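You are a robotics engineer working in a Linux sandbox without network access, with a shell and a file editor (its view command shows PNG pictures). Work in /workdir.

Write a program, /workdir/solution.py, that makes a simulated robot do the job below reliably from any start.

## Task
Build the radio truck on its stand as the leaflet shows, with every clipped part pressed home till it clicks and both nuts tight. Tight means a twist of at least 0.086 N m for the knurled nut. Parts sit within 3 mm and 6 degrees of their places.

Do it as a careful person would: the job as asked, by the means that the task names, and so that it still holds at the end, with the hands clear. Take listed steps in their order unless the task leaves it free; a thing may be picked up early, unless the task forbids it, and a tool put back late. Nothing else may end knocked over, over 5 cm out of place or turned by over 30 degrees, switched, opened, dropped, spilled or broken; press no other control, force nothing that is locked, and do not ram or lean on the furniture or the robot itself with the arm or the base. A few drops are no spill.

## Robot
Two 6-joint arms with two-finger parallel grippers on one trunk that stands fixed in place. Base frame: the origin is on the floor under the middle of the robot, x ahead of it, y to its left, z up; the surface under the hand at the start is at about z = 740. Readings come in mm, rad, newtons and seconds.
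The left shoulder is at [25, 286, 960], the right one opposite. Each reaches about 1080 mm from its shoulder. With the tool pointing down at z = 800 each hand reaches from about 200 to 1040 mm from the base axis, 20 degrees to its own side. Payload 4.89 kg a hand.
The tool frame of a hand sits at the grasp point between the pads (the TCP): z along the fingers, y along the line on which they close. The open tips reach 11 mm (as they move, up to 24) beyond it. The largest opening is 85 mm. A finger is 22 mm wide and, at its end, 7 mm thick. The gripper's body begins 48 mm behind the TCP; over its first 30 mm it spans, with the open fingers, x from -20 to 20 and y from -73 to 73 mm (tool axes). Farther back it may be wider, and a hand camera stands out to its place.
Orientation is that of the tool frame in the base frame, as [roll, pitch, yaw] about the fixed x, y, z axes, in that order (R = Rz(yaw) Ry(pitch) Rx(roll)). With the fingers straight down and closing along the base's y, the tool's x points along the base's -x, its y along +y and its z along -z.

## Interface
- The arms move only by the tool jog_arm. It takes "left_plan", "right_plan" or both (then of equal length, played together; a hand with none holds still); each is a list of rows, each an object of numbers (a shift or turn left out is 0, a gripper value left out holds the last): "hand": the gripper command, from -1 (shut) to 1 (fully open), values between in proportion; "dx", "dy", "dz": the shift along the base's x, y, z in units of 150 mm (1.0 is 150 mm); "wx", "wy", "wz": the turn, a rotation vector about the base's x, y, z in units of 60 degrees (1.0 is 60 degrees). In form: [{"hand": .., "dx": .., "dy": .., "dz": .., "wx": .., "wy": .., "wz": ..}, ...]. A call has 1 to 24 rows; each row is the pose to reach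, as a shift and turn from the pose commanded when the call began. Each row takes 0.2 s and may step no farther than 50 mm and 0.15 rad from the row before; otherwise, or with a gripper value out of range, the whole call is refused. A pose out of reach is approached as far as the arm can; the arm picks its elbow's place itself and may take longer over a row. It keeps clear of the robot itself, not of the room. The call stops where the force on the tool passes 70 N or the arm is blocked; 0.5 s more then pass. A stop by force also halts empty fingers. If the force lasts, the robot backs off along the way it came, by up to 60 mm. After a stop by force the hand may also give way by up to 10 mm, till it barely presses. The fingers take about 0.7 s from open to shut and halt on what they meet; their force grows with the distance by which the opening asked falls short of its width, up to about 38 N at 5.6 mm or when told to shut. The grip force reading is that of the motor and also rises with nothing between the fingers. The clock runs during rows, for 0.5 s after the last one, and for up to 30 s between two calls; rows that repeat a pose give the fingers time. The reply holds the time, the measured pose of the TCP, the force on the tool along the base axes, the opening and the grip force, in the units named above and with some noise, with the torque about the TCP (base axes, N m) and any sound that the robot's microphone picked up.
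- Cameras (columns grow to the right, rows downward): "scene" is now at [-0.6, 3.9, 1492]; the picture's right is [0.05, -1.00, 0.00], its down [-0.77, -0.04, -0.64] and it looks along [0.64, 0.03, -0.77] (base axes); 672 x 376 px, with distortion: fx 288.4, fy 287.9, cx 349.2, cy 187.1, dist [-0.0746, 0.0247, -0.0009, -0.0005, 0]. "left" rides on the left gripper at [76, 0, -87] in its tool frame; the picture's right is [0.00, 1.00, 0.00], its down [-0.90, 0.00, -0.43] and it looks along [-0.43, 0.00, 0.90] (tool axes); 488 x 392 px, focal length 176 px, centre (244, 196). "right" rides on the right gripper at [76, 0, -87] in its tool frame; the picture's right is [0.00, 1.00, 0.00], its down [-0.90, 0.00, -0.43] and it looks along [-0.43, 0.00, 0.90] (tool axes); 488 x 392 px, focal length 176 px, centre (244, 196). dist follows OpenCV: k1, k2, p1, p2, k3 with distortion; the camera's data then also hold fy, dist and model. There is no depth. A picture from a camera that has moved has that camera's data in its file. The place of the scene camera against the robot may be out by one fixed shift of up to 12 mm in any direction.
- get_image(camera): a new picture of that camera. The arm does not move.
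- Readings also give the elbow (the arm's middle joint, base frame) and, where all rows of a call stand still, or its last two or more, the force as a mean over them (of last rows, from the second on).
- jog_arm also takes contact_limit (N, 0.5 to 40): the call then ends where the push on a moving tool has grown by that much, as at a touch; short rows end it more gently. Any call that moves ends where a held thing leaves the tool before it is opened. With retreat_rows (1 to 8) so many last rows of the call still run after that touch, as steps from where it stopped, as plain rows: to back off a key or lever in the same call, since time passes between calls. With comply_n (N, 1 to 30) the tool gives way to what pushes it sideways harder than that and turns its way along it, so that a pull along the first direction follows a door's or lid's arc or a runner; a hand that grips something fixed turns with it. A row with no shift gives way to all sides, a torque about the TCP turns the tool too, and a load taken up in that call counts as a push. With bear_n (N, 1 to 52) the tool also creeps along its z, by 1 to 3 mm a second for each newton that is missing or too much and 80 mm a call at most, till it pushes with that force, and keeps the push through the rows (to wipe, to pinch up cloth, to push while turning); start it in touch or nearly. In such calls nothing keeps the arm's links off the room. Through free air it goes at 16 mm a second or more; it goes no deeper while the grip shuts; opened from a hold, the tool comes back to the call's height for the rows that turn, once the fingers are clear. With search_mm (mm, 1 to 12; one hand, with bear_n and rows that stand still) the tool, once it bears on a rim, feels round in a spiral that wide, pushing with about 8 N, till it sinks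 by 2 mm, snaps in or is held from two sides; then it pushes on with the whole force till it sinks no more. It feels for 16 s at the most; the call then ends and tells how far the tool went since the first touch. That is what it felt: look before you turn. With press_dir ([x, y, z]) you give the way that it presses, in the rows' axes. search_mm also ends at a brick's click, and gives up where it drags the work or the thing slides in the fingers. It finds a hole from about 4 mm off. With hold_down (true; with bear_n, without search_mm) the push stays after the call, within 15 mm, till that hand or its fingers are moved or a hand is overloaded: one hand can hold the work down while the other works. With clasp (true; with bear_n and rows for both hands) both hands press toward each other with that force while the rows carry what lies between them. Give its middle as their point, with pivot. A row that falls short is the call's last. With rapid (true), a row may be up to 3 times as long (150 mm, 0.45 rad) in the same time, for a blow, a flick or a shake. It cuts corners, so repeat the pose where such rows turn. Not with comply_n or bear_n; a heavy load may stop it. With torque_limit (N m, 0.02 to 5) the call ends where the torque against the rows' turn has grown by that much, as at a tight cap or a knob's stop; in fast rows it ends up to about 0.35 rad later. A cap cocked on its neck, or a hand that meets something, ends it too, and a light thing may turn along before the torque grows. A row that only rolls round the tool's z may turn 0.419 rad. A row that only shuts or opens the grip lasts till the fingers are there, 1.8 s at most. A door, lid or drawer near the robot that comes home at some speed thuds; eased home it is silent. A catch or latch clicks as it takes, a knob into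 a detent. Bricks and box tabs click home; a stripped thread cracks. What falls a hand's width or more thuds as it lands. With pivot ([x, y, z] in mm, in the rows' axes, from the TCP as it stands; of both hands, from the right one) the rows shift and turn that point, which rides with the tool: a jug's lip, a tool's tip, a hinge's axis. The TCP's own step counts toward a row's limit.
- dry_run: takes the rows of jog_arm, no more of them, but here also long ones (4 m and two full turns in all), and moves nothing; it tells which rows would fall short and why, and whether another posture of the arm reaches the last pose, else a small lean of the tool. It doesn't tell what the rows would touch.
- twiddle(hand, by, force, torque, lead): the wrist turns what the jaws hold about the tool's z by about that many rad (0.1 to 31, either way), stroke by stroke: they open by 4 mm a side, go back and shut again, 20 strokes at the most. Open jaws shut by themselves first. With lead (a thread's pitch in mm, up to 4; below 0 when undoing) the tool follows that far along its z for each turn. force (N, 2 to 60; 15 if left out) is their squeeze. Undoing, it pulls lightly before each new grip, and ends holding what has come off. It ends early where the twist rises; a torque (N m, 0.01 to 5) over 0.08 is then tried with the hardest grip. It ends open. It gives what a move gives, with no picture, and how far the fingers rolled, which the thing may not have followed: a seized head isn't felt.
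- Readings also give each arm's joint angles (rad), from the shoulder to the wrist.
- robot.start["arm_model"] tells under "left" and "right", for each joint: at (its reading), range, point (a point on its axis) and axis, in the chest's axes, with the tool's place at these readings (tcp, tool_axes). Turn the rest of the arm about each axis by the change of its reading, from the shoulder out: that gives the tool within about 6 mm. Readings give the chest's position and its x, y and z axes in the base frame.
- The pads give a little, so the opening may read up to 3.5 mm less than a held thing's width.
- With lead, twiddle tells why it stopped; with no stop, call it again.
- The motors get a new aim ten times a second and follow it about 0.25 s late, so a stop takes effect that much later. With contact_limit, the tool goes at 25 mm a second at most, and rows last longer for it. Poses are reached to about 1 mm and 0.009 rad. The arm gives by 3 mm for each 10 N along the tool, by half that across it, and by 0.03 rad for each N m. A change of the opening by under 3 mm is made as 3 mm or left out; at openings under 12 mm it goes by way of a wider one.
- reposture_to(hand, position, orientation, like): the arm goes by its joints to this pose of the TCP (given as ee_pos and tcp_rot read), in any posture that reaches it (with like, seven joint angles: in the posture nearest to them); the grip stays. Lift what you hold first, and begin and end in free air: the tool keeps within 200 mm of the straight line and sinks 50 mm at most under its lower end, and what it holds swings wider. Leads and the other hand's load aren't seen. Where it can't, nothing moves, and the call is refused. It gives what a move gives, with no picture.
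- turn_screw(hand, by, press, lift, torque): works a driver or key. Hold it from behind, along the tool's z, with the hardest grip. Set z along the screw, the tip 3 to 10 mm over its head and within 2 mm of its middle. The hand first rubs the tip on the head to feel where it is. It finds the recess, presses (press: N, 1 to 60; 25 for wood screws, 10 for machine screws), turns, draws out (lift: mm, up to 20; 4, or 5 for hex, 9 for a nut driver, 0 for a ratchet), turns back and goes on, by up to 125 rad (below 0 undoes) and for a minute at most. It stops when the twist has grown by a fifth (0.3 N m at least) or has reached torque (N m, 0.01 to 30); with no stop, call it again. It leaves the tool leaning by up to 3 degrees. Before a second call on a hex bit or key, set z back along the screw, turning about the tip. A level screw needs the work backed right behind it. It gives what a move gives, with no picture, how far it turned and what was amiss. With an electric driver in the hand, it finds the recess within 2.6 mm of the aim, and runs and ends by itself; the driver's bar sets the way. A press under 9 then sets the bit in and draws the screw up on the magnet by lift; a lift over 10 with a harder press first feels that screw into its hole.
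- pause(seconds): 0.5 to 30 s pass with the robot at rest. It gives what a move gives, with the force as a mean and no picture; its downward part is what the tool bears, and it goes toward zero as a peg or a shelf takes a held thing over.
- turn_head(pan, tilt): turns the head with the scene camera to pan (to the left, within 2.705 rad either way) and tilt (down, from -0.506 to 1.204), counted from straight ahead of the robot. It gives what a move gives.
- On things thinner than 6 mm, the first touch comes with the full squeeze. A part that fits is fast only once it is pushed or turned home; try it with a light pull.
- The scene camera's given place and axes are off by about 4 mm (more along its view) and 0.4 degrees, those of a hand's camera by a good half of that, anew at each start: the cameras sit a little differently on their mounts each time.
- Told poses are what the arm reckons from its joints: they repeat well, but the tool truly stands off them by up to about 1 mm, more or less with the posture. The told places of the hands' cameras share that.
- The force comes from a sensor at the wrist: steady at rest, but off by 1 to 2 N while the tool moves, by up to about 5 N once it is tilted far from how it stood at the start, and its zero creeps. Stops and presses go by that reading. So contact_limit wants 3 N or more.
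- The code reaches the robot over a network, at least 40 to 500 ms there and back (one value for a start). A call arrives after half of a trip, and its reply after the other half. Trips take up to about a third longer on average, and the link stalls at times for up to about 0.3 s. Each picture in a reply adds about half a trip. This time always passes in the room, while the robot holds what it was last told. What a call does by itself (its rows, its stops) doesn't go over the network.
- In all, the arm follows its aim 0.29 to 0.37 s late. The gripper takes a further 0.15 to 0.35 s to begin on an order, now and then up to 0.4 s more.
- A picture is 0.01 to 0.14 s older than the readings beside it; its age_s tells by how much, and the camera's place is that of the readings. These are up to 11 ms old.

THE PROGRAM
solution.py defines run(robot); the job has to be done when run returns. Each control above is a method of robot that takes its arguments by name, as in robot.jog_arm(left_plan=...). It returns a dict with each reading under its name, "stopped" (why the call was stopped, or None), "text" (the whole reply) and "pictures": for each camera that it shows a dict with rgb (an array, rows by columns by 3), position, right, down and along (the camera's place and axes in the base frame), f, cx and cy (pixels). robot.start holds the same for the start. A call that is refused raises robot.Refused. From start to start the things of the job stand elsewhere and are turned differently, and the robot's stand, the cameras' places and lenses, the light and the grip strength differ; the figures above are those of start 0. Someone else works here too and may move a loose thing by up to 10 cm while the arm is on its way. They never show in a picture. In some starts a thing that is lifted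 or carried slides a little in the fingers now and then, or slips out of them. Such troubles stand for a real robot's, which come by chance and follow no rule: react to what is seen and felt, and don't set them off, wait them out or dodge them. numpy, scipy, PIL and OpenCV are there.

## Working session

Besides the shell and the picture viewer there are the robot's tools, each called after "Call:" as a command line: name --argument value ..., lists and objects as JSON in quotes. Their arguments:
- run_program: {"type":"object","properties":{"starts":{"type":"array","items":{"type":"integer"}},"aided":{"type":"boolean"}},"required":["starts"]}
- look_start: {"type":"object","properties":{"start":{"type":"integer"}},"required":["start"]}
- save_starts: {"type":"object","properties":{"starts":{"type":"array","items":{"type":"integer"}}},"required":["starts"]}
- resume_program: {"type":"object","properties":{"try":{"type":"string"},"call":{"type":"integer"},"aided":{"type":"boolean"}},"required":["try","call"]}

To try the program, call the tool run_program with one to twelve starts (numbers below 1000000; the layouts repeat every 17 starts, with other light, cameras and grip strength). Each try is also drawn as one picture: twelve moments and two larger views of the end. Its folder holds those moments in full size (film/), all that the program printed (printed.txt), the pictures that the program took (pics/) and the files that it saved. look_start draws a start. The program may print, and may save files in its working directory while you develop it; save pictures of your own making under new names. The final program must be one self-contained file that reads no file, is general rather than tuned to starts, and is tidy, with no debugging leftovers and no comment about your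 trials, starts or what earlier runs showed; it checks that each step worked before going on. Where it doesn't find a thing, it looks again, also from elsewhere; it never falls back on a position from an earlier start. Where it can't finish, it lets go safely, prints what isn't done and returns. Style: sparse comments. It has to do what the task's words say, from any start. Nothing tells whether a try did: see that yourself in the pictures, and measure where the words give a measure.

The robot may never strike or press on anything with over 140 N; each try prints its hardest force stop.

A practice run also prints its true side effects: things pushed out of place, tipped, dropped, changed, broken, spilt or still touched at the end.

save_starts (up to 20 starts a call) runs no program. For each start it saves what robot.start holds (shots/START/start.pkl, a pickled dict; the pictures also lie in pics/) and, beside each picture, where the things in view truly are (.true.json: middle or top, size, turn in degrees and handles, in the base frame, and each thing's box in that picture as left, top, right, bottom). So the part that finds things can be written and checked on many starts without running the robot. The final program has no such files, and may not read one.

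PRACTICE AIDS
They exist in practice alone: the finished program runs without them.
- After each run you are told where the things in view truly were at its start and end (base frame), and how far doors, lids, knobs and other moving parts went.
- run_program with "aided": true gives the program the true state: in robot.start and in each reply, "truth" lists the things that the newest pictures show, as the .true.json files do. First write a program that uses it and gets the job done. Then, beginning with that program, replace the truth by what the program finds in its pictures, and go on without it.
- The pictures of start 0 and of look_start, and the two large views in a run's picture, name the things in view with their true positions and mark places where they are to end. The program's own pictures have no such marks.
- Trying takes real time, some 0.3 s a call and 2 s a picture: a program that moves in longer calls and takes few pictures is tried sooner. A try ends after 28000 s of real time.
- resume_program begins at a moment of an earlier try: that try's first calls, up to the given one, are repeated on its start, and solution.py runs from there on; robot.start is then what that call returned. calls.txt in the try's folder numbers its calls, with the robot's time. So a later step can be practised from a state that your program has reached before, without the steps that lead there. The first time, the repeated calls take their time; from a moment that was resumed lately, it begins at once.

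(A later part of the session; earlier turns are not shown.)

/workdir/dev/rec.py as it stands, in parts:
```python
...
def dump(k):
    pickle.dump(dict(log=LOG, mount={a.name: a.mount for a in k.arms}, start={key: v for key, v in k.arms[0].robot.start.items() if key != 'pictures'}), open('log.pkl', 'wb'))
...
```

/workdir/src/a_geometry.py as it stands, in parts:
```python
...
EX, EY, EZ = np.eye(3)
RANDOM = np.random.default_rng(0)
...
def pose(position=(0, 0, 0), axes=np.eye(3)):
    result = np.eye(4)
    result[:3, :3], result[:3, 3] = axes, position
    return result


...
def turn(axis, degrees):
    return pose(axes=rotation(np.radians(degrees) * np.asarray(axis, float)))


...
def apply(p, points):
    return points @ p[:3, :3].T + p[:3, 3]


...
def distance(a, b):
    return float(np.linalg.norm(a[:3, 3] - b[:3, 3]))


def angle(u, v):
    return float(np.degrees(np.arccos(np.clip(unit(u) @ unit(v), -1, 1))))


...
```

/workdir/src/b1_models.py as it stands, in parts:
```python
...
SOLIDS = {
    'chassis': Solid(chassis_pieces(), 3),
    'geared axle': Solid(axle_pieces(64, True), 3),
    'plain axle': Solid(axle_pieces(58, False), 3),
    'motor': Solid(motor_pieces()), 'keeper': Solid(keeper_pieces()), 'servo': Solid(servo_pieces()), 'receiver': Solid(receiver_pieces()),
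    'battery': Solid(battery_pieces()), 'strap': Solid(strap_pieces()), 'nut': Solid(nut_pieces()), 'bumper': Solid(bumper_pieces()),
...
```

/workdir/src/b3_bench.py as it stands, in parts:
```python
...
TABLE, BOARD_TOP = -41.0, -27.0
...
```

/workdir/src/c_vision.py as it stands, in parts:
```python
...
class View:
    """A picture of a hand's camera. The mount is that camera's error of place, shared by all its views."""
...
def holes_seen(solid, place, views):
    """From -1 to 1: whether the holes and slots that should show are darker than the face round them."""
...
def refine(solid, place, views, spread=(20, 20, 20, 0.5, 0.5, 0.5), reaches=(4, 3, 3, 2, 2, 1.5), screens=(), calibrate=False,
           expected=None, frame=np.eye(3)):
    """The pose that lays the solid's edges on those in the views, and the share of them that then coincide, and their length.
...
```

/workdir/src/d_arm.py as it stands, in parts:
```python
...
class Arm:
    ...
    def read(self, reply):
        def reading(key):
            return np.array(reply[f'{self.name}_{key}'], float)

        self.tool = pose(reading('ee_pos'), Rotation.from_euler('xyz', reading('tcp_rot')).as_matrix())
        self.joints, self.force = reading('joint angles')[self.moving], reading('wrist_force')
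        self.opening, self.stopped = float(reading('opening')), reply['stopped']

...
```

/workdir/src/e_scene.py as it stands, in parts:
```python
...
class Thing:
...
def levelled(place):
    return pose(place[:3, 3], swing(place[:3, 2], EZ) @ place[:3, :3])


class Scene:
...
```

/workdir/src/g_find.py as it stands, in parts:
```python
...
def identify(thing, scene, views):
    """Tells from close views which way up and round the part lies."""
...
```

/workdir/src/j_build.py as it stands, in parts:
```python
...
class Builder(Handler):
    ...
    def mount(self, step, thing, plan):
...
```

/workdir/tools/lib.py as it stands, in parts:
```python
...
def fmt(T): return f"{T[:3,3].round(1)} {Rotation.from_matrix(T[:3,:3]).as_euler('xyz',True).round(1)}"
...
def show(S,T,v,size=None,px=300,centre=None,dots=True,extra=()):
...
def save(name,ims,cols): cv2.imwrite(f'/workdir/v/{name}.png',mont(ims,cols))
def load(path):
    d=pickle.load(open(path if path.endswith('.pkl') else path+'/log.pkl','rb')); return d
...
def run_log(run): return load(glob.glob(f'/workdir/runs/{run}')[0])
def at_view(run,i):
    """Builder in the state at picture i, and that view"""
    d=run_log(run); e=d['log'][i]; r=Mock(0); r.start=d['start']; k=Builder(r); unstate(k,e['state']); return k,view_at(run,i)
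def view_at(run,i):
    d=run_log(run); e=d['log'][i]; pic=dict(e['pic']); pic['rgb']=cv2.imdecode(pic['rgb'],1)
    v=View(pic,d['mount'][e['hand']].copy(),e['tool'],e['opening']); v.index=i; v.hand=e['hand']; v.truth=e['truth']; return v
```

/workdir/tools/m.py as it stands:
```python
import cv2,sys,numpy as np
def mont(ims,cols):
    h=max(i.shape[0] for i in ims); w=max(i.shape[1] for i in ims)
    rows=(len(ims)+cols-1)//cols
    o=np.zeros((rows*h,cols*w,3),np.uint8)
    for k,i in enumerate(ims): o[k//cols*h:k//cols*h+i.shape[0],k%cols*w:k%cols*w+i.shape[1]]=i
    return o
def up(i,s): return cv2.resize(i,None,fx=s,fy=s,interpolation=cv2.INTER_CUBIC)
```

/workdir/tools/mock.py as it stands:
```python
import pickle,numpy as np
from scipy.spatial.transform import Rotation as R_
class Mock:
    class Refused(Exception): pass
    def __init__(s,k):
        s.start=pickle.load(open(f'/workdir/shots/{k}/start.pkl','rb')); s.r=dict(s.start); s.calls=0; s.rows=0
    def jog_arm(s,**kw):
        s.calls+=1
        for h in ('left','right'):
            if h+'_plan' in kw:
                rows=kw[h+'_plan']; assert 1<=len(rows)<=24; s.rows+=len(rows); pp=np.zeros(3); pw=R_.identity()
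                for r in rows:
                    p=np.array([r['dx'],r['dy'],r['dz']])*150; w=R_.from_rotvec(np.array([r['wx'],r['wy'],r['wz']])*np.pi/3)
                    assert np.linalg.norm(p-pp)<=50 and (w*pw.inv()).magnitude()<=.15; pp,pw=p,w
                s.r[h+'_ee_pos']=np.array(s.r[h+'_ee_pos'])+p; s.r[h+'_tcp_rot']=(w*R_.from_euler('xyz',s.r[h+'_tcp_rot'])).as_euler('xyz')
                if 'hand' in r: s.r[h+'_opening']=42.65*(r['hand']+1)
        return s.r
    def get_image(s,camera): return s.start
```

```bash
cd /workdir; cat > /tmp/cal.py <<'E'
exec(open('/workdir/tools/lib.py').read())
def near(run,hand):
    d=run_log(run); idx=[i for i,e in enumerate(d['log'][:40]) if e['hand']==hand and e['state']][:6]
    m=np.zeros(6); vs=[]
    for i in idx:
        v=view_at(run,i); v.mount=m; vs.append(v)
    return unstate_(run,idx[0]),vs,m
def unstate_(run,i): return at_view(run,i)[0]
if __name__=='__main__':
  for run,hand in (('030_start107','right'),('030_start110','left'),('030_start102','left')):
    k,vs,m=near(run,hand); sc=k.scene
    print(run,hand,fmt(sc.truck),[v.index for v in vs])
    def fit(guess,m0,reaches=(9, 9, 7, 6, 5, 4, 4, 3, 3, 2, 2, 1.5)):
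        m[:]=m0
        guess = pose((*guess[:2, 3], sc.table - TABLE), levelled(guess)[:3, :3])
        f=refine(SOLIDS['chassis'], guess, vs, (9, 9, 0.7, 0.001, 0.001, 0.1), reaches, calibrate=True)
        return f,m.copy()
    res=[]
    for yaw in (0,-2,2,-4,4):
        t=time.time(); f,mm=fit(sc.truck@turn(EZ,yaw),0); res.append((f,mm)); print(yaw,fmt(f.place),round(f.support,2),mm*[1,1,1,57,57,57],round(time.time()-t,1))
    f,mm=max(res,key=lambda e:e[0].support)
    for it in range(8):
        g,m2=fit(f.place,mm*0.5+RANDOM.normal(size=6)*(1.5,1.5,2,.002,.002,.002),(5,4,3,3,2,2,1.5)); print('  r',fmt(g.place),round(g.support,2),m2*[1,1,1,57,57,57])
        if g.support>f.support: f,mm=g,m2
E
OMP_NUM_THREADS=1 python /tmp/cal.py
```

```text
030_start107 right [735.9  97.5 781. ] [  0.    0.  -89.3] [2, 3, 4, 5, 6, 7]
0 [733.1  90.1 783.7] [  0.    0.  -89.8] 0.51 [ 3.2  0.8  3.7 -0.5 -0.5 -0.6] 1.2
-2 [733.1  88.8 782. ] [  0.    0.  -90.2] 0.49 [ 4.1  0.9  3.8 -0.3 -0.9 -0.4] 1.2
2 [734.2  90.5 780.7] [ -0.    0.  -88.8] 0.41 [ 3.6 -0.6  3.3 -0.7 -1.  -0.8] 1.2
-4 [734.6  87.7 780.7] [ -0.    0.  -91.1] 0.42 [ 3.6  0.6  1.6 -0.3 -0.9 -0.7] 1.2
4 [733.1  88.6 779.1] [  0.    0.  -87.5] 0.34 [-3.9  1.3  1.2  0.   1.2  0.8] 1.3
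  r [733.   89.4 781.6] [  0.    0.  -90.3] 0.52 [ 4.1 -0.4  4.9 -0.5 -0.9 -0.1]
  r [733.   89.  782.6] [  0.   -0.  -89.8] 0.48 [ 3.4  1.2  2.6 -0.2 -0.6 -0.6]
  r [733.   88.7 781.6] [ -0.    0.  -90.3] 0.45 [-3.5  1.5  1.7 -0.1  0.8  0.2]
  r [733.   88.6 781.4] [  0.    0.  -89.9] 0.5 [ 3.4  0.1  4.  -0.3 -0.7 -0.5]
  r [733.   88.9 782.4] [  0.   -0.  -89.8] 0.48 [ 3.1  1.1  2.4 -0.3 -0.5 -0.6]
  r [733.3  88.8 781.6] [ -0.   -0.  -90.1] 0.48 [-2.8  0.1  3.9 -0.4  0.6  0.2]
  r [733.   90.  781.3] [  0.    0.  -89.9] 0.55 [-1.7  1.   6.7 -0.1  0.4 -0.1]
  r [733.   90.1 782.2] [  0.    0.  -90.4] 0.54 [ 3.3 -0.1  5.7 -0.5 -0.7 -0. ]
030_start110 left [633.1 -10.2 780.9] [ -0.  -0. -90.] [17, 18, 19, 20, 21, 22]
0 [633.6 -10.8 783.7] [  0.   -0.  -90.4] 0.41 [1.1 3.7 2.7 0.6 0.1 0.4] 1.3
-2 [633.4 -10.9 784. ] [  0.   -0.  -90.5] 0.39 [ 1.2  4.9  1.3  0.8 -0.   0.2] 1.3
2 [633.3 -11.2 782.5] [ -0.   -0.  -90.2] 0.38 [0.8 5.6 1.2 1.2 0.3 0.5] 1.2
-4 [635.9 -11.3 783.7] [ -0.   -0.  -92.5] 0.3 [ 0.8  6.4 -0.8  1.2  0.1  0.2] 1.2
4 [633.8 -10.5 782.8] [ -0.    0.  -89.3] 0.31 [ 0.3  6.4 -0.1  1.2  0.6  0.6] 1.2
  r [633.4 -10.8 783. ] [ -0.   -0.  -90.3] 0.44 [0.9 2.8 3.9 0.5 0.1 0.3]
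  r [633.4 -10.8 782.6] [ -0.   -0.  -90.3] 0.45 [0.9 2.1 4.2 0.5 0.1 0.3]
  r [633.4 -10.8 780.6] [ -0.   -0.  -90.1] 0.49 [ 0.7 -0.4  6.3  0.3  0.2  0.1]
  r [633.4 -10.8 780.9] [ -0.   -0.  -90.2] 0.49 [ 0.8 -0.3  6.   0.2  0.1  0.2]
  r [633.4 -10.8 780.7] [ -0.   -0.  -90.1] 0.49 [ 0.7 -0.4  6.4  0.3  0.2  0.1]
  r [633.4 -10.8 781.9] [ -0.   -0.  -90.2] 0.46 [0.9 1.2 5.2 0.4 0.1 0.2]
  r [633.4 -10.8 780.9] [ -0.   -0.  -90.2] 0.49 [ 0.8 -0.3  6.   0.2  0.2  0.2]
  r [633.5 -10.8 783.2] [  0.   -0.  -90.3] 0.43 [0.9 3.  3.6 0.6 0.1 0.3]
030_start102 left [582.6  40.4 781.2] [ -0.   -0.  -89.9] [17, 18, 19, 20, 21, 22]
0 [583.1  40.  781.1] [ -0.  -0. -90.] 0.5 [ 0.9 -0.9 -3.8  0.1  0.   0.2] 1.0
-2 [583.1  40.  781.3] [ -0.   -0.  -90.1] 0.49 [ 0.9 -0.5 -3.8  0.2  0.   0.2] 1.0
2 [583.1  40.  781.2] [ -0.  -0. -90.] 0.49 [ 0.8 -0.5 -3.7  0.2  0.1  0.2] 1.1
-4 [585.2  41.2 780.9] [ -0.   0. -92.] 0.31 [ 0.6  0.9 -1.5  0.6  0.1  0.2] 1.3
4 [583.2  40.  781.7] [ -0.    0.  -88.4] 0.33 [ 0.7  1.9 -3.2  0.8  0.1  0.1] 1.2
  r [583.1  40.1 781.1] [ -0.   -0.  -90.1] 0.5 [ 0.9 -0.9 -3.8  0.1  0.   0.2]
  r [583.1  40.  781.1] [ -0.  -0. -90.] 0.49 [ 0.8 -0.5 -3.5  0.3  0.1  0.2]
  r [583.1  40.  781.1] [ -0.   -0.  -90.1] 0.5 [ 0.8 -0.9 -3.8  0.1  0.   0.2]
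  r [583.1  40.1 780.6] [ -0.   -0.  -90.1] 0.47 [ 1.  -0.1 -2.8  0.4  0.   0.2]
  r [583.1  40.  781.3] [ -0.  -0. -90.] 0.49 [ 0.8 -0.3 -3.8  0.3  0.1  0.2]
  r [583.1  40.  781.1] [ -0.  -0. -90.] 0.5 [ 0.9 -0.9 -3.8  0.1  0.   0.2]
  r [583.1  40.  781.3] [ -0.  -0. -90.] 0.49 [ 0.8 -0.2 -3.8  0.3  0.1  0.2]
  r [583.1  40.  781.3] [ -0.   -0.  -90.1] 0.49 [ 0.8 -0.4 -3.7  0.2  0.1  0.2]
```

```bash
cd /workdir; cat src/a_geometry.py | sed -n 1,211p
```

```text
"""Builds the radio truck on its stand, part by part, in the order of the leaflet."""
import collections
import functools
import itertools

import cv2
import numpy as np
from scipy.spatial import ConvexHull
from scipy.spatial.transform import Rotation

cv2.setNumThreads(1)

# ---------------------------------------------------------------- poses (4 x 4, mm)

EX, EY, EZ = np.eye(3)
RANDOM = np.random.default_rng(0)


def unit(v):
    return v / (np.linalg.norm(v, axis=-1, keepdims=True) + 1e-12)


def rotation(vector):
    return Rotation.from_rotvec(vector).as_matrix()


def rotvec(matrix):
    return Rotation.from_matrix(matrix).as_rotvec()


def pose(position=(0, 0, 0), axes=np.eye(3)):
    result = np.eye(4)
    result[:3, :3], result[:3, 3] = axes, position
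    return result


def shift(x=0.0, y=0.0, z=0.0):
    return pose((x, y, z))


def turn(axis, degrees):
    return pose(axes=rotation(np.radians(degrees) * np.asarray(axis, float)))


def inverse(p):
    return pose(-p[:3, 3] @ p[:3, :3], p[:3, :3].T)


def apply(p, points):
    return points @ p[:3, :3].T + p[:3, 3]


def nudged(p, step):
    """The pose shifted by step[:3] and turned about its own origin by step[3:]."""
    return pose(p[:3, 3] + step[:3], rotation(step[3:6]) @ p[:3, :3])


def difference(a, b):
    return np.r_[a[:3, 3] - b[:3, 3], rotvec(a[:3, :3] @ b[:3, :3].T)]


def distance(a, b):
    return float(np.linalg.norm(a[:3, 3] - b[:3, 3]))


def angle(u, v):
    return float(np.degrees(np.arccos(np.clip(unit(u) @ unit(v), -1, 1))))


def swing(u, v):
    """The shortest rotation that takes direction u to direction v."""
    axis = np.cross(u, v)
    if np.linalg.norm(axis) < 1e-6:
        axis = np.cross(u, EX if abs(u[0]) < 0.9 else EY)
    return rotation(unit(axis) * np.radians(angle(u, v)))


# ---------------------------------------------------------------- solids made of convex pieces

WOOD, BLACK, GREY, WHITE, RED, ORANGE, YELLOW, GREEN, BLUE, PURPLE, METAL, ANY, HOLE = range(13)


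def box(x, y, z, colour):
    spans = [(-s, s) if np.isscalar(s) else s for s in (x, y, z)]
    return np.array(list(itertools.product(*spans)), float), colour


def rod(axis, at, profile, colour, sides=20):
    """A convex turned piece along an axis; the profile lists (height, radius)."""
    a = (np.arange(sides) + 0.5) * 2 * np.pi / sides
    rings = [np.c_[at[0] + r * np.cos(a), at[1] + r * np.sin(a), np.full(sides, h)] for h, r in profile]
    return np.vstack(rings)[:, {'x': [2, 0, 1], 'y': [0, 2, 1], 'z': [0, 1, 2]}[axis]], colour


def tube(axis, at, span, radius, colour, sides=20):
    return rod(axis, at, [(span[0], radius), (span[1], radius)], colour, sides)


def slab(half_x, half_y, radius, z, colour):
    a = np.radians(np.linspace(0, 90, 5))
    corner = np.c_[half_x - radius + radius * np.cos(a), half_y - radius + radius * np.sin(a)]
    return np.array([(sx * x, sy * y, h) for x, y in corner for sx in (-1, 1) for sy in (-1, 1) for h in z]), colour


def hull(points, colour):
    return np.array(points, float), colour


class Solid:
    def __init__(self, pieces, spacing=2.0):
        self.pieces = pieces
        self.corners = np.vstack([points for points, _ in pieces])
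        self.low, self.high = self.corners.min(0), self.corners.max(0)
        self.middle = (self.low + self.high) / 2
        self.radius = float(np.linalg.norm(self.corners - self.middle, axis=1).max())
        planes, owners, samples = [], [], []
        for index, (points, _) in enumerate(pieces):
            shell = ConvexHull(points)
            faces, face_of = np.unique(shell.equations.round(4) + 0.0, axis=0, return_inverse=True)
            planes.append(faces)
            owners += [index] * len(faces)
            for i, k in zip(*np.nonzero(face_of[shell.neighbors] > face_of[:, None])):
                a, b = points[np.delete(shell.simplices[i], k)]
                length = np.linalg.norm(b - a)
                count = max(1, round(length / spacing))
                common = np.r_[(b - a) / length, faces[face_of[i], :3], faces[face_of[shell.neighbors[i, k]], :3], length / count]
                samples.append(np.c_[a + np.outer((np.arange(count) + 0.5) / count, b - a), np.tile(common, (count, 1))])
        self.planes = np.vstack(planes).astype(np.float32)
        self.owners = np.array(owners)
        self.first = np.searchsorted(self.owners, np.arange(len(pieces) + 1))
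        self.colours = np.array([colour for _, colour in pieces])[self.owners]
        self.bounds = np.array([(points.min(0), points.max(0)) for points, _ in pieces], np.float32)
        self.edges = np.vstack(samples)
        self.probes = np.vstack([self.corners, self.edges[:, :3]])
        self.sharp = (self.edges[:, 6:9] * self.edges[:, 9:12]).sum(1) < 0.8

    def depth(self, points):
        """How far each point lies outside the solid (negative: inside)."""
        heights = self.planes[:, :3] @ points.T.astype(np.float32) + self.planes[:, 3:]
        return np.min([heights[a:b].max(0) for a, b in itertools.pairwise(self.first)], axis=0)

    def skin(self):
        """Points spread evenly over the surface, in random order: places, normals, colours, and the whole area."""
        shells = [ConvexHull(points) for points, _ in self.pieces]
        corners = np.vstack([shell.points[shell.simplices] for shell in shells])
        normals = np.vstack([shell.equations[:, :3] for shell in shells])
        colours = np.concatenate([[colour] * len(shell.simplices) for shell, (_, colour) in zip(shells, self.pieces)])
        areas = np.linalg.norm(np.cross(corners[:, 1] - corners[:, 0], corners[:, 2] - corners[:, 0]), axis=1) / 2
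        which = RANDOM.choice(len(areas), 3000, p=areas / areas.sum())
        points = np.einsum('nk,nkd->nd', RANDOM.dirichlet((1, 1, 1), len(which)), corners[which])
        bare = self.depth(points + 0.1 * normals[which]) > 0.05
        points, which = points[bare], which[bare]
        order, apart = [0], np.full(len(points), np.inf)
        marks = np.c_[points, normals[which] * 2]
        while len(order) < 500:
            apart = np.minimum(apart, np.linalg.norm(marks - marks[order[-1]], axis=1))
            order.append(int(apart.argmax()))
        return points[order].astype(np.float32), normals[which[order]].astype(np.float32), colours[which[order]], areas.sum() * bare.mean()

    def cast(self, origin, rays):
        """For each ray, the multiple of it at which it meets the solid, and the face met (-1: none)."""
        rays = rays.astype(np.float32)
        origin = np.broadcast_to(origin, rays.shape).astype(np.float32)
        reach, face = np.full(len(rays), np.inf, np.float32), np.full(len(rays), -1)
        scale = 1 / np.where(rays == 0, np.float32(1e-9), rays)
        ends = [(self.bounds[:, side, :, None] - origin.T) * scale.T for side in (0, 1)]
        near, far = np.minimum(*ends).max(1), np.maximum(*ends).min(1)
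        for index, passes in enumerate((near <= far) & (far > 0)):
            which = np.nonzero(passes & (near[index] < reach))[0]
            if len(which):
                planes = self.planes[self.first[index]:self.first[index + 1]]
                slope = planes[:, :3] @ rays[which].T + np.float32(1e-12)
                cut = -(planes[:, :3] @ origin[which].T + planes[:, 3:]) / slope
                entries = np.where(slope < 0, cut, -np.inf)
                entry = entries.max(0)
                met = (entry < np.where(slope > 0, cut, np.inf).min(0)) & (entry > 0) & (entry < reach[which])
                reach[which[met]], face[which[met]] = entry[met], self.first[index] + entries.argmax(0)[met]
        return reach, face

    def outline(self, eye, width):
        """Edge points seen from the eye: place, direction across, length, and the faces on either side."""
        sight = self.edges[:, :3] - eye
        front_a, front_b = (self.edges[:, 6:9] * sight).sum(1) < 0, (self.edges[:, 9:12] * sight).sum(1) < 0
        edges = self.edges[(front_a != front_b) | (self.sharp & front_a)]
        sight = edges[:, :3] - eye
        depth = np.linalg.norm(sight, axis=1)
        across = np.cross(sight / depth[:, None], edges[:, 3:6])
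        length, across = edges[:, 12] * np.linalg.norm(across, axis=1), unit(across)
        reach, face = self.cast(eye, np.vstack([sight - width * across, sight + width * across]))
        gap, face = (np.minimum(reach, 9).reshape(2, -1) - 1) * depth, face.reshape(2, -1)
        colour = np.where(face < 0, -1, self.colours[face])
        bent = (self.planes[face[0], :3] * self.planes[face[1], :3]).sum(1) < 0.8
        keep = (gap.min(0) > -1 - 6 * width) & (gap.min(0) < 1 + 6 * width)
        keep &= (colour[0] != colour[1]) | bent | (abs(gap[0] - gap[1]) > 6)
        flip = gap[0] > gap[1]
        across[flip], face[:, flip] = -across[flip], face[::-1, flip]
        return edges[keep, :3], across[keep], length[keep], face[:, keep]


def gap(first, first_pose, second, second_pose, within=15.0):
    """The clearance between two solids, where it is less than the given limit."""
    relative = inverse(second_pose) @ first_pose
    least = within
    if np.linalg.norm(apply(relative, first.middle) - second.middle) < first.radius + second.radius + within:
        for a, b, move in ((first, second, relative), (second, first, inverse(relative))):
            points = apply(move, a.probes)
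            points = points[((points > b.low - least) & (points < b.high + least)).all(1)]
            if len(points):
                least = min(least, float(b.depth(points).min()))
    return least
```

```bash
cd /workdir; cat > /tmp/cal2.py <<'E'
exec(open('/tmp/cal.py').read().split("if __name__")[0])
for run in sys.argv[1:]:
  for hand in ('right','left'):
    k,vs,m=near(run,hand); sc=k.scene; t=time.time()
    def fit(guess,m0,reaches):
        m[:]=m0
        guess = pose((*guess[:2, 3], sc.table - TABLE), levelled(guess)[:3, :3])
        f=refine(SOLIDS['chassis'], guess, vs, (9, 9, 0.7, 0.001, 0.001, 0.1), reaches, calibrate=True)
        return f,m.copy()
    best=lambda L:max(L,key=lambda e:e[0].support)
    W=(9, 9, 7, 6, 5, 4, 4, 3, 3, 2, 2, 1.5); N=(5,4,3,3,2,2,2,1.5)
    f,mm=best([fit(sc.truck@turn(EZ,yaw),np.r_[0,0,z,0,0,0],W) for yaw,z in ((0,0),(-2,0),(2,0),(-4,0),(4,0),(0,-5),(0,5))]); s0=f.support
    f,mm=best([(f,mm)]+[fit(f.place,np.r_[x,y,z,0,0,0],N) for z in (-6,0,6) for x,y in ((-2,-2),(-2,2),(2,-2),(2,2))]); s1=f.support
    for it in range(8):
        f,mm=best([(f,mm),fit(f.place,mm*np.repeat((1,0.3),3)+RANDOM.normal(size=6)*(1,1,1.5,.001,.001,.001),N[1:])])
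    print(run,hand,fmt(f.place),np.round([s0,s1,f.support],2),mm*[1,1,1,57,57,57],'was',run_log(run)['mount'][hand]*[1,1,1,57,57,57],round(time.time()-t),flush=True)
  run_log.cache_clear()
E
(OMP_NUM_THREADS=1 python /tmp/cal2.py 030_start{107,102,103,104,106} > /tmp/c1.txt &  OMP_NUM_THREADS=1 python /tmp/cal2.py 030_start{110,108,109,111,112} > /tmp/c2.txt; wait); cat /tmp/c1.txt /tmp/c2.txt | tr -s ' '
```

```text
030_start107 right [733. 90.3 781.3] [ -0. -0. -90.1] [0.7 0.7 0.7] [ 0.1 2. 8.2 0.2 0. -0. ] was [ 3.5 0.8 2.9 -0.3 -0.6 -0.6] 19
030_start107 left [732.3 89.9 781.1] [ 0. 0. -90.4] [0.7 0.7 0.7] [ 0.3 -1. -1.4 0.4 0.1 0.1] was [ 0.3 -1. -1.4 0.4 0.1 0.1] 20
030_start102 right [582.6 40.3 781.2] [ -0. -0. -89.9] [0.6 0.6 0.7] [-1.5 3.5 3.4 -0. -0.1 0. ] was [-1.5 3.5 3.5 -0. -0.1 0. ] 19
030_start102 left [583.1 40.1 781.2] [ 0. -0. -90.] [0.5 0.5 0.5] [ 0.9 -0.8 -4.1 0.1 0. 0.2] was [ 0.9 -0.9 -3.8 0.1 0. 0.2] 18
030_start103 right [633. -10. 781.2] [ -0. -0. -90.] [0.6 0.6 0.6] [-2.8 1.3 1.5 -0.1 0. 0.1] was [-2.8 1.3 1.5 -0.1 0. 0.1] 18
030_start103 left [632.9 -9.8 780.9] [ -0. -0. -90.] [0.6 0.6 0.6] [0.4 1.4 2.1 0.3 0.1 0. ] was [0.3 1.4 2.2 0.3 0.1 0. ] 19
030_start104 right [632.9 -10. 781.1] [ -0. -0. -90.] [0.5 0.5 0.5] [ 0.4 -2.8 -0.5 0.1 -0.1 -0.3] was [ 0.5 -2.8 -0.4 0.1 -0.2 -0.2] 19
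030_start104 left [632.9 -10.1 780.9] [ -0. 0. -90.1] [0.7 0.7 0.7] [-1.5 2.6 -2.4 0. 0.1 -0.1] was [-1.5 2.6 -2.4 0. 0.1 -0.1] 19
030_start106 right [732.8 90.6 781.4] [ -0. 0. -90.] [0.7 0.7 0.7] [-0.5 3.1 -6. 0.1 -0.2 0.1] was [-0.5 3.1 -6. 0.1 -0.2 0.1] 20
030_start106 left [733.9 90.7 781.4] [ 0. -0. -90.1] [0.6 0.6 0.6] [ 0.4 -1.4 -0.5 -0.1 -0.1 0.1] was [ 0.4 -1.4 -0.5 -0.1 -0.1 0. ] 19
030_start110 right [633. -10.2 780.9] [ -0. -0. -90.] [0.7 0.7 0.7] [-2.2 -1.1 -1.6 -0.3 0.2 0. ] was [-2.1 -1.1 -1.7 -0.3 0.1 0.1] 18
030_start110 left [633.4 -10.8 780.7] [ -0. -0. -90.1] [0.5 0.5 0.5] [ 0.7 -0.4 6.3 0.3 0.2 0.1] was [1. 3.9 2.5 0.6 0.1 0.4] 20
030_start108 right [582.9 90.3 781.2] [ -0. 0. -90.] [0.7 0.7 0.7] [ 3.3 -1.6 -1. -0.1 -0. -0.1] was [ 3.3 -1.6 -1. -0.1 -0. -0.1] 19
030_start108 left [582.8 89.7 781.5] [ -0. 0. -90.6] [0.6 0.6 0.6] [-1.3 0.4 -3.4 0.1 -0.1 0. ] was [-1.7 0.3 -3.1 0.2 0.1 -0.1] 19
030_start109 right [583.3 -9.8 781. ] [ 0. 0. -89.9] [0.7 0.7 0.7] [ 1.3 2.4 -1.5 -0.2 0. 0.2] was [ 1.3 2.4 -1.5 -0.2 0.1 0.2] 19
030_start109 left [583.2 -9.4 781.1] [ 0. 0. -90.] [0.6 0.6 0.6] [-0.2 1.7 4.4 -0. -0. 0. ] was [-0.2 1.7 4.4 -0. -0. 0. ] 18
030_start111 right [683. 39.5 781. ] [ -0. -0.1 -89.9] [0.6 0.6 0.6] [ 1.8 2.2 1.8 0.2 0.1 -0.2] was [ 1.8 2.2 1.8 0.2 0.1 -0.2] 19
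030_start111 left [682.7 39.7 781.2] [ 0. -0. -90.1] [0.7 0.7 0.7] [0.1 1.1 2.5 0. 0.3 0.1] was [0.1 1.1 2.5 0. 0.3 0.1] 19
030_start112 right [582.9 90. 781. ] [ -0. 0. -90.] [0.7 0.7 0.7] [1.3 1.5 2.4 0.2 0.2 0.1] was [1.3 1.5 2.4 0.2 0.2 0.1] 20
030_start112 left [582.8 90.3 780.9] [ -0. 0. -89.9] [0.7 0.7 0.7] [ 0.8 1.1 2.7 0. -0.1 -0. ] was [ 0.8 1.1 2.6 0. -0.1 -0. ] 18
```

```bash
cd /workdir; cat > /tmp/st.py <<'E'
exec(open('/workdir/tools/lib.py').read())
import re
FIX={('030_start107','right'):[0.1,2,8.2,.0035,0,0],('030_start110','left'):[.7,-.4,6.3,.005,.0035,.002]}
def cases(kind,name):
    out=[]
    for path in sorted(glob.glob('runs/030*')+glob.glob('runs/028*')):
        run=path.split('/')[1]
        for m in re.finditer(r'examine '+kind+r' \[([\d, ]+)\] (.*)',open(path+'/notes.txt').read()):
            idx=eval('['+m[1]+']'); k,_=at_view(run,idx[0]); vs=[view_at(run,i) for i in idx]
            for v in vs:
                if (run,v.hand) in FIX: v.mount[:]=FIX[run,v.hand]
            aim=sum(apply(v.camera,np.array([0,0,150.])) for v in vs)/len(vs)
            t=min([t for t in k.scene.loose if t.kind==kind],key=lambda t:np.linalg.norm(t.middle-aim))
            tr=[x for i in range(max(0,idx[0]-60),idx[-1]+2) for x in run_log(run)['log'][min(i,len(run_log(run)['log'])-1)]['truth'] or [] if x['name']==name and np.linalg.norm(t.middle-x['centre'])<9]
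            out.append((run,idx,k.scene,t,vs,tr[-1]['tilt'] if tr else None,m[2]))
        run_log.cache_clear()
    return out
if __name__=='__main__':
    C=cases('stopper','post stopper'); ims=[]
    pickle.dump([(run,idx,dict(truck=sc.truck,loose=[(x.kind,x.place) for x in sc.loose],fitted=[(x.kind,x.place) for x in sc.fitted]),t.place,[(dict(right=v.told[:3,0],down=v.told[:3,1],along=v.told[:3,2],f=v.focal,cx=v.centre[0]+.5,cy=v.centre[1]+.5,rgb=v.rgb),v.mount,v.tool) for v in vs],tilt) for run,idx,sc,t,vs,tilt,_ in C],open('/tmp/stoppers.pkl','wb'))
    for run,idx,sc,t,vs,tilt,txt in C:
        print(run,idx,tilt,txt)
    for run,idx,sc,t,vs,tilt,txt in C[::5][:8]:
        ims+=[show(t.solid,t.place,v,36,230,dots=False) for v in vs]
    save('a',ims,6)
E
OMP_NUM_THREADS=1 python /tmp/st.py | cut -c1-130
```

```text
028_start0 [54, 55, 56] 0 [72.8 -87.8 -20. ] [-0. -0. 167.4] s0.67 m0.40 moved 0.7
028_start3 [47, 48, 49] 0 [134.8 -41.3 -20. ] [-0. 0. -129.] s0.73 m0.38 moved 2.0
028_start3 [143, 144, 145] 0 [205.8 -110.3 -20.1] [0. -0. 153.7] s0.74 m0.35 moved 0.3
028_start3 [149, 150, 151] 0 [240.2 -54.6 -20. ] [0. -0. 99.8] s0.74 m0.44 moved 0.6
030_start102 [54, 55, 56] 0 [71.9 -88.6 -20.1] [0. -0. -13.6] s0.74 m0.40 moved 0.3
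030_start102 [165, 166, 167] 0 [144.3 -186.3 -34. ] [-0. 0. -160.2] s0.71 m0.49 moved 1.3
030_start102 [171, 172, 173] 0 [269.5 57. -20.1] [0. 0. 67.7] s0.69 m0.41 moved 0.9
030_start103 [43, 44, 45] 0 [-141.9 41.8 -20.1] [0. 0. 179.8] s0.68 m0.33 moved 1.2
030_start103 [48, 49, 50] 0 [-117.1 -73.1 -20.1] [0. 0. -67.4] s0.69 m0.33 moved 1.2
030_start103 [151, 152, 153] 0 [-335.7 -30.6 -20.1] [-0. 0. 91.7] s0.68 m0.49 moved 0.7
030_start103 [157, 158, 159] 0 [95.9 -209.6 -34. ] [-0. -0. 68.3] s0.64 m0.44 moved 0.4
030_start104 [142, 143, 144] 0 [55.5 159.2 -20.2] [-0. -0. -163.3] s0.55 m0.28 moved 1.0
030_start104 [148, 149, 150] 0 [302.8 45.2 -20.3] [-0. -0. -108.] s0.61 m0.28 moved 1.3
030_start106 [44, 45, 46] 0 [-29.2 69.7 -20. ] [-0. -0. -106.9] s0.65 m0.45 moved 0.2
030_start106 [211, 212, 213] 0 [89.5 -186. -34.1] [-0. 0. 37.7] s0.70 m0.52 moved 1.8
030_start106 [217, 218, 219] 0 [-336. -30.5 -20.1] [0. -0. -130.3] s0.66 m0.51 moved 0.7
030_start107 [45, 46, 47] 0 [103.2 80.3 -20.3] [90. -0.1 -92.2] s0.55 m0.47 moved 3.1
030_start107 [165, 166, 167] 90 [227.2 91.6 -20.1] [0. -0. 95.2] s0.56 m0.50 moved 2.6
030_start107 [169, 170, 171] 87 [229.1 90.9 -20.2] [-90. -63.8 94. ] s0.56 m0.56 moved 2.1
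030_start107 [174, 175, 176] 0 [133.8 109.8 -20.3] [-90. -84.6 -36.9] s0.46 m0.49 moved 0.8
030_start107 [179, 180, 181] 87 [225.2 87.7 -20.1] [-90. -84.9 -4.3] s0.65 m0.58 moved 3.7
030_start107 [184, 185, 186] 0 [300.2 112.6 -20.2] [0. -0. 39.1] s0.63 m0.51 moved 1.4
030_start107 [190, 191, 192] 87 [225.3 85.7 -20.2] [90. -79.7 -1.6] s0.52 m0.55 moved 5.1
030_start107 [195, 196, 197] 87 [228.4 88.3 -20.2] [90. -75.9 170.8] s0.62 m0.58 moved 1.8
030_start107 [200, 201, 202] 87 [231.1 86.1 -20.3] [90. -88.8 175.4] s0.60 m0.56 moved 5.0
030_start107 [205, 206, 207] 87 [227.9 84.7 -20.2] [-90. -61.1 -11.2] s0.57 m0.59 moved 5.4
030_start107 [210, 211, 212] 87 [228.4 84.8 -20.3] [-90. -53.4 175.5] s0.55 m0.55 moved 5.2
030_start107 [215, 216, 217] 87 [227.5 89.2 -20.2] [90. -70.1 173.1] s0.56 m0.53 moved 1.0
030_start107 [220, 221, 222] 87 [228.9 86.8 -20.3] [-90. 85.3 -178.3] s0.47 m0.55 moved 3.3
030_start107 [225, 226, 227] 87 [227.9 87.1 -20.3] [89.8 -89. -1.6] s0.57 m0.57 moved 2.9
030_start107 [230, 231, 232] 87 [226.2 88.5 -20.3] [-89.3 -89.7 175. ] s0.53 m0.55 moved 2.3
030_start107 [235, 236, 237] 90 [228.2 89. -20.3] [-89.7 -89.6 174. ] s0.56 m0.56 moved 1.0
030_start107 [240, 241, 242] 87 [229.8 88.8 -20.3] [-89.9 -88.8 174.3] s0.49 m0.54 moved 2.1
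030_start107 [245, 246, 247] 87 [230.5 89.3 -20.3] [90. -85.1 -3. ] s0.56 m0.58 moved 2.6
030_start107 [250, 251, 252] 87 [228.1 87.6 -20.3] [-90. 2.3 -1.9] s0.58 m0.53 moved 2.5
030_start107 [255, 256, 257] 87 [225.8 86.2 -20.2] [-90. -81.3 -9.8] s0.62 m0.59 moved 4.4
030_start108 [43, 44, 45] 0 [-71.2 54.6 -19.9] [0. 0. 69.1] s0.66 m0.32 moved 0.9
030_start108 [156, 157, 158] 0 [257.6 184.9 -34. ] [0. 0. 75.6] s0.73 m0.63 moved 0.4
030_start108 [162, 163, 164] 0 [71.3 -186.2 -34.1] [0. -0. -121.3] s0.77 m0.78 moved 0.7
030_start109 [175, 176, 177] None [269.5 -103.5 -20.3] [-90. -33.8 -90.7] s0.44 m0.23 moved 2.4
030_start109 [208, 209, 210] None [-603. -277.3 -34. ] [-90. 43.6 -4.2] s0.15 m-0.29 moved 8.7
030_start109 [241, 242, 243] 0 [437.6 7.5 -20. ] [-0. -0. -85.5] s0.71 m0.34 moved 1.2
030_start109 [247, 248, 249] 0 [166.4 167.1 -20.1] [-0. 0. -68.] s0.68 m0.42 moved 1.4
030_start111 [140, 141, 142] 0 [-19.8 -165. -34.1] [0. -0. 114.3] s0.72 m0.51 moved 0.5
030_start111 [146, 147, 148] 0 [106.3 -119.7 -20.1] [-0. 0. 36.6] s0.70 m0.41 moved 0.4
```

View /workdir/v/a.png

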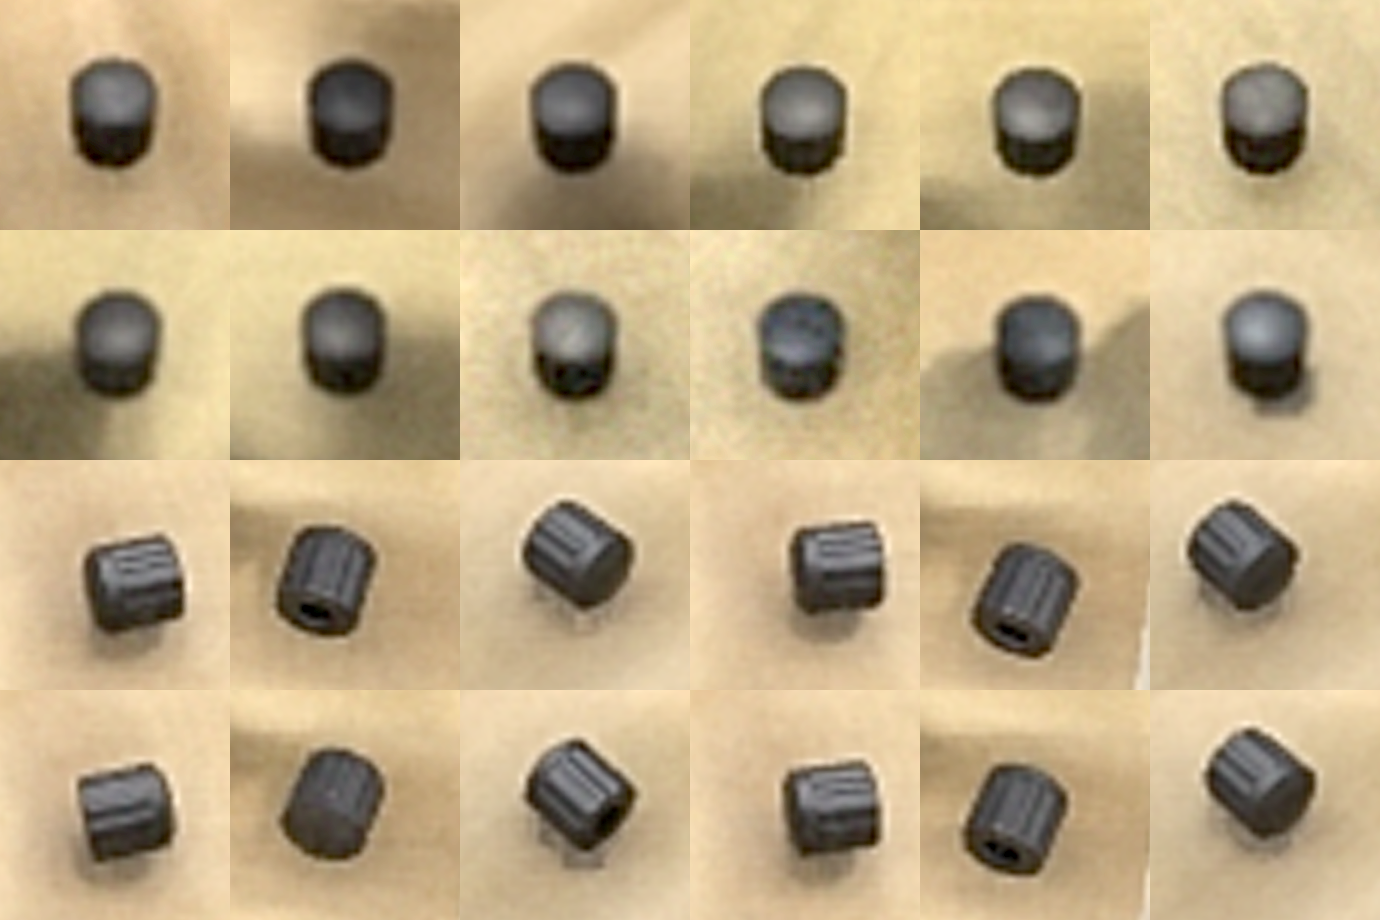

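```bash
cd /workdir; cat > /tmp/st2.py <<'E'
exec(open('/workdir/tools/lib.py').read())
C=pickle.load(open('/tmp/stoppers.pkl','rb'))
def mk(c):
    run,idx,s,place,vs,tilt=c
    sc=Scene(s['truck']); sc.loose=[Thing(*x) for x in s['loose']]; sc.fitted=[Thing(*x) for x in s['fitted']]
    t=min([t for t in sc.loose if t.kind=='stopper'],key=lambda t:distance(t.place,place))
    return sc,t,[View(p,m,tool,85) for p,m,tool in vs]
if __name__=='__main__':
  ims=[]
  for c in C[int(sys.argv[1])::2]:
    sc,t,vs=mk(c); f=identify(t,sc,vs)
    tilt=angle(f.place[:3,2],EZ)
    print(c[0],c[1][0],c[5],f'tilt {tilt:.0f} s{f.support:.2f} l{f.length:.0f} m{f.match:.2f} holes{holes_seen(t.solid,f.place,vs):.2f}', '' if c[5] is None or abs(tilt-c[5])<20 else 'WRONG',flush=True)
    if c[0][-3:]=='107' and len(ims)<24: ims+=[show(t.solid,f.place,v,30,230) for v in vs]
  save('a'+sys.argv[1],ims,6)
E
(OMP_NUM_THREADS=1 python /tmp/st2.py 0 > /tmp/c1.txt &  OMP_NUM_THREADS=1 python /tmp/st2.py 1 > /tmp/c2.txt; wait); cat /tmp/c1.txt /tmp/c2.txt | grep -E "107|WRONG|None"
```

```text
030_start107 45 0 tilt 0 s0.72 l104 m0.45 holes0.00 
030_start107 169 87 tilt 90 s0.74 l90 m0.53 holes0.33 
030_start107 179 87 tilt 90 s0.67 l103 m0.52 holes0.57 
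030_start107 190 87 tilt 90 s0.65 l101 m0.50 holes0.63 
030_start107 200 87 tilt 90 s0.74 l97 m0.51 holes0.33 
030_start107 210 87 tilt 90 s0.72 l94 m0.53 holes0.33 
030_start107 220 87 tilt 90 s0.70 l93 m0.54 holes0.33 
030_start107 230 87 tilt 90 s0.71 l92 m0.54 holes0.20 
030_start107 240 87 tilt 90 s0.69 l96 m0.52 holes0.20 
030_start107 250 87 tilt 90 s0.71 l96 m0.51 holes0.33 
030_start109 208 None tilt 90 s0.14 l103 m-0.29 holes-0.08 
030_start107 165 90 tilt 90 s0.75 l99 m0.50 holes0.63 
030_start107 174 0 tilt 0 s0.74 l104 m0.50 holes0.00 
030_start107 184 0 tilt 0 s0.75 l109 m0.47 holes0.00 
030_start107 195 87 tilt 90 s0.75 l93 m0.52 holes0.33 
030_start107 205 87 tilt 90 s0.74 l90 m0.56 holes0.33 
030_start107 215 87 tilt 90 s0.74 l90 m0.51 holes0.33 
030_start107 225 87 tilt 90 s0.69 l92 m0.52 holes0.33 
030_start107 235 90 tilt 90 s0.75 l91 m0.53 holes0.33 
030_start107 245 87 tilt 90 s0.70 l90 m0.54 holes0.33 
030_start107 255 87 tilt 90 s0.78 l92 m0.54 holes0.33 
030_start109 175 None tilt 90 s0.46 l78 m0.22 holes0.30 
```

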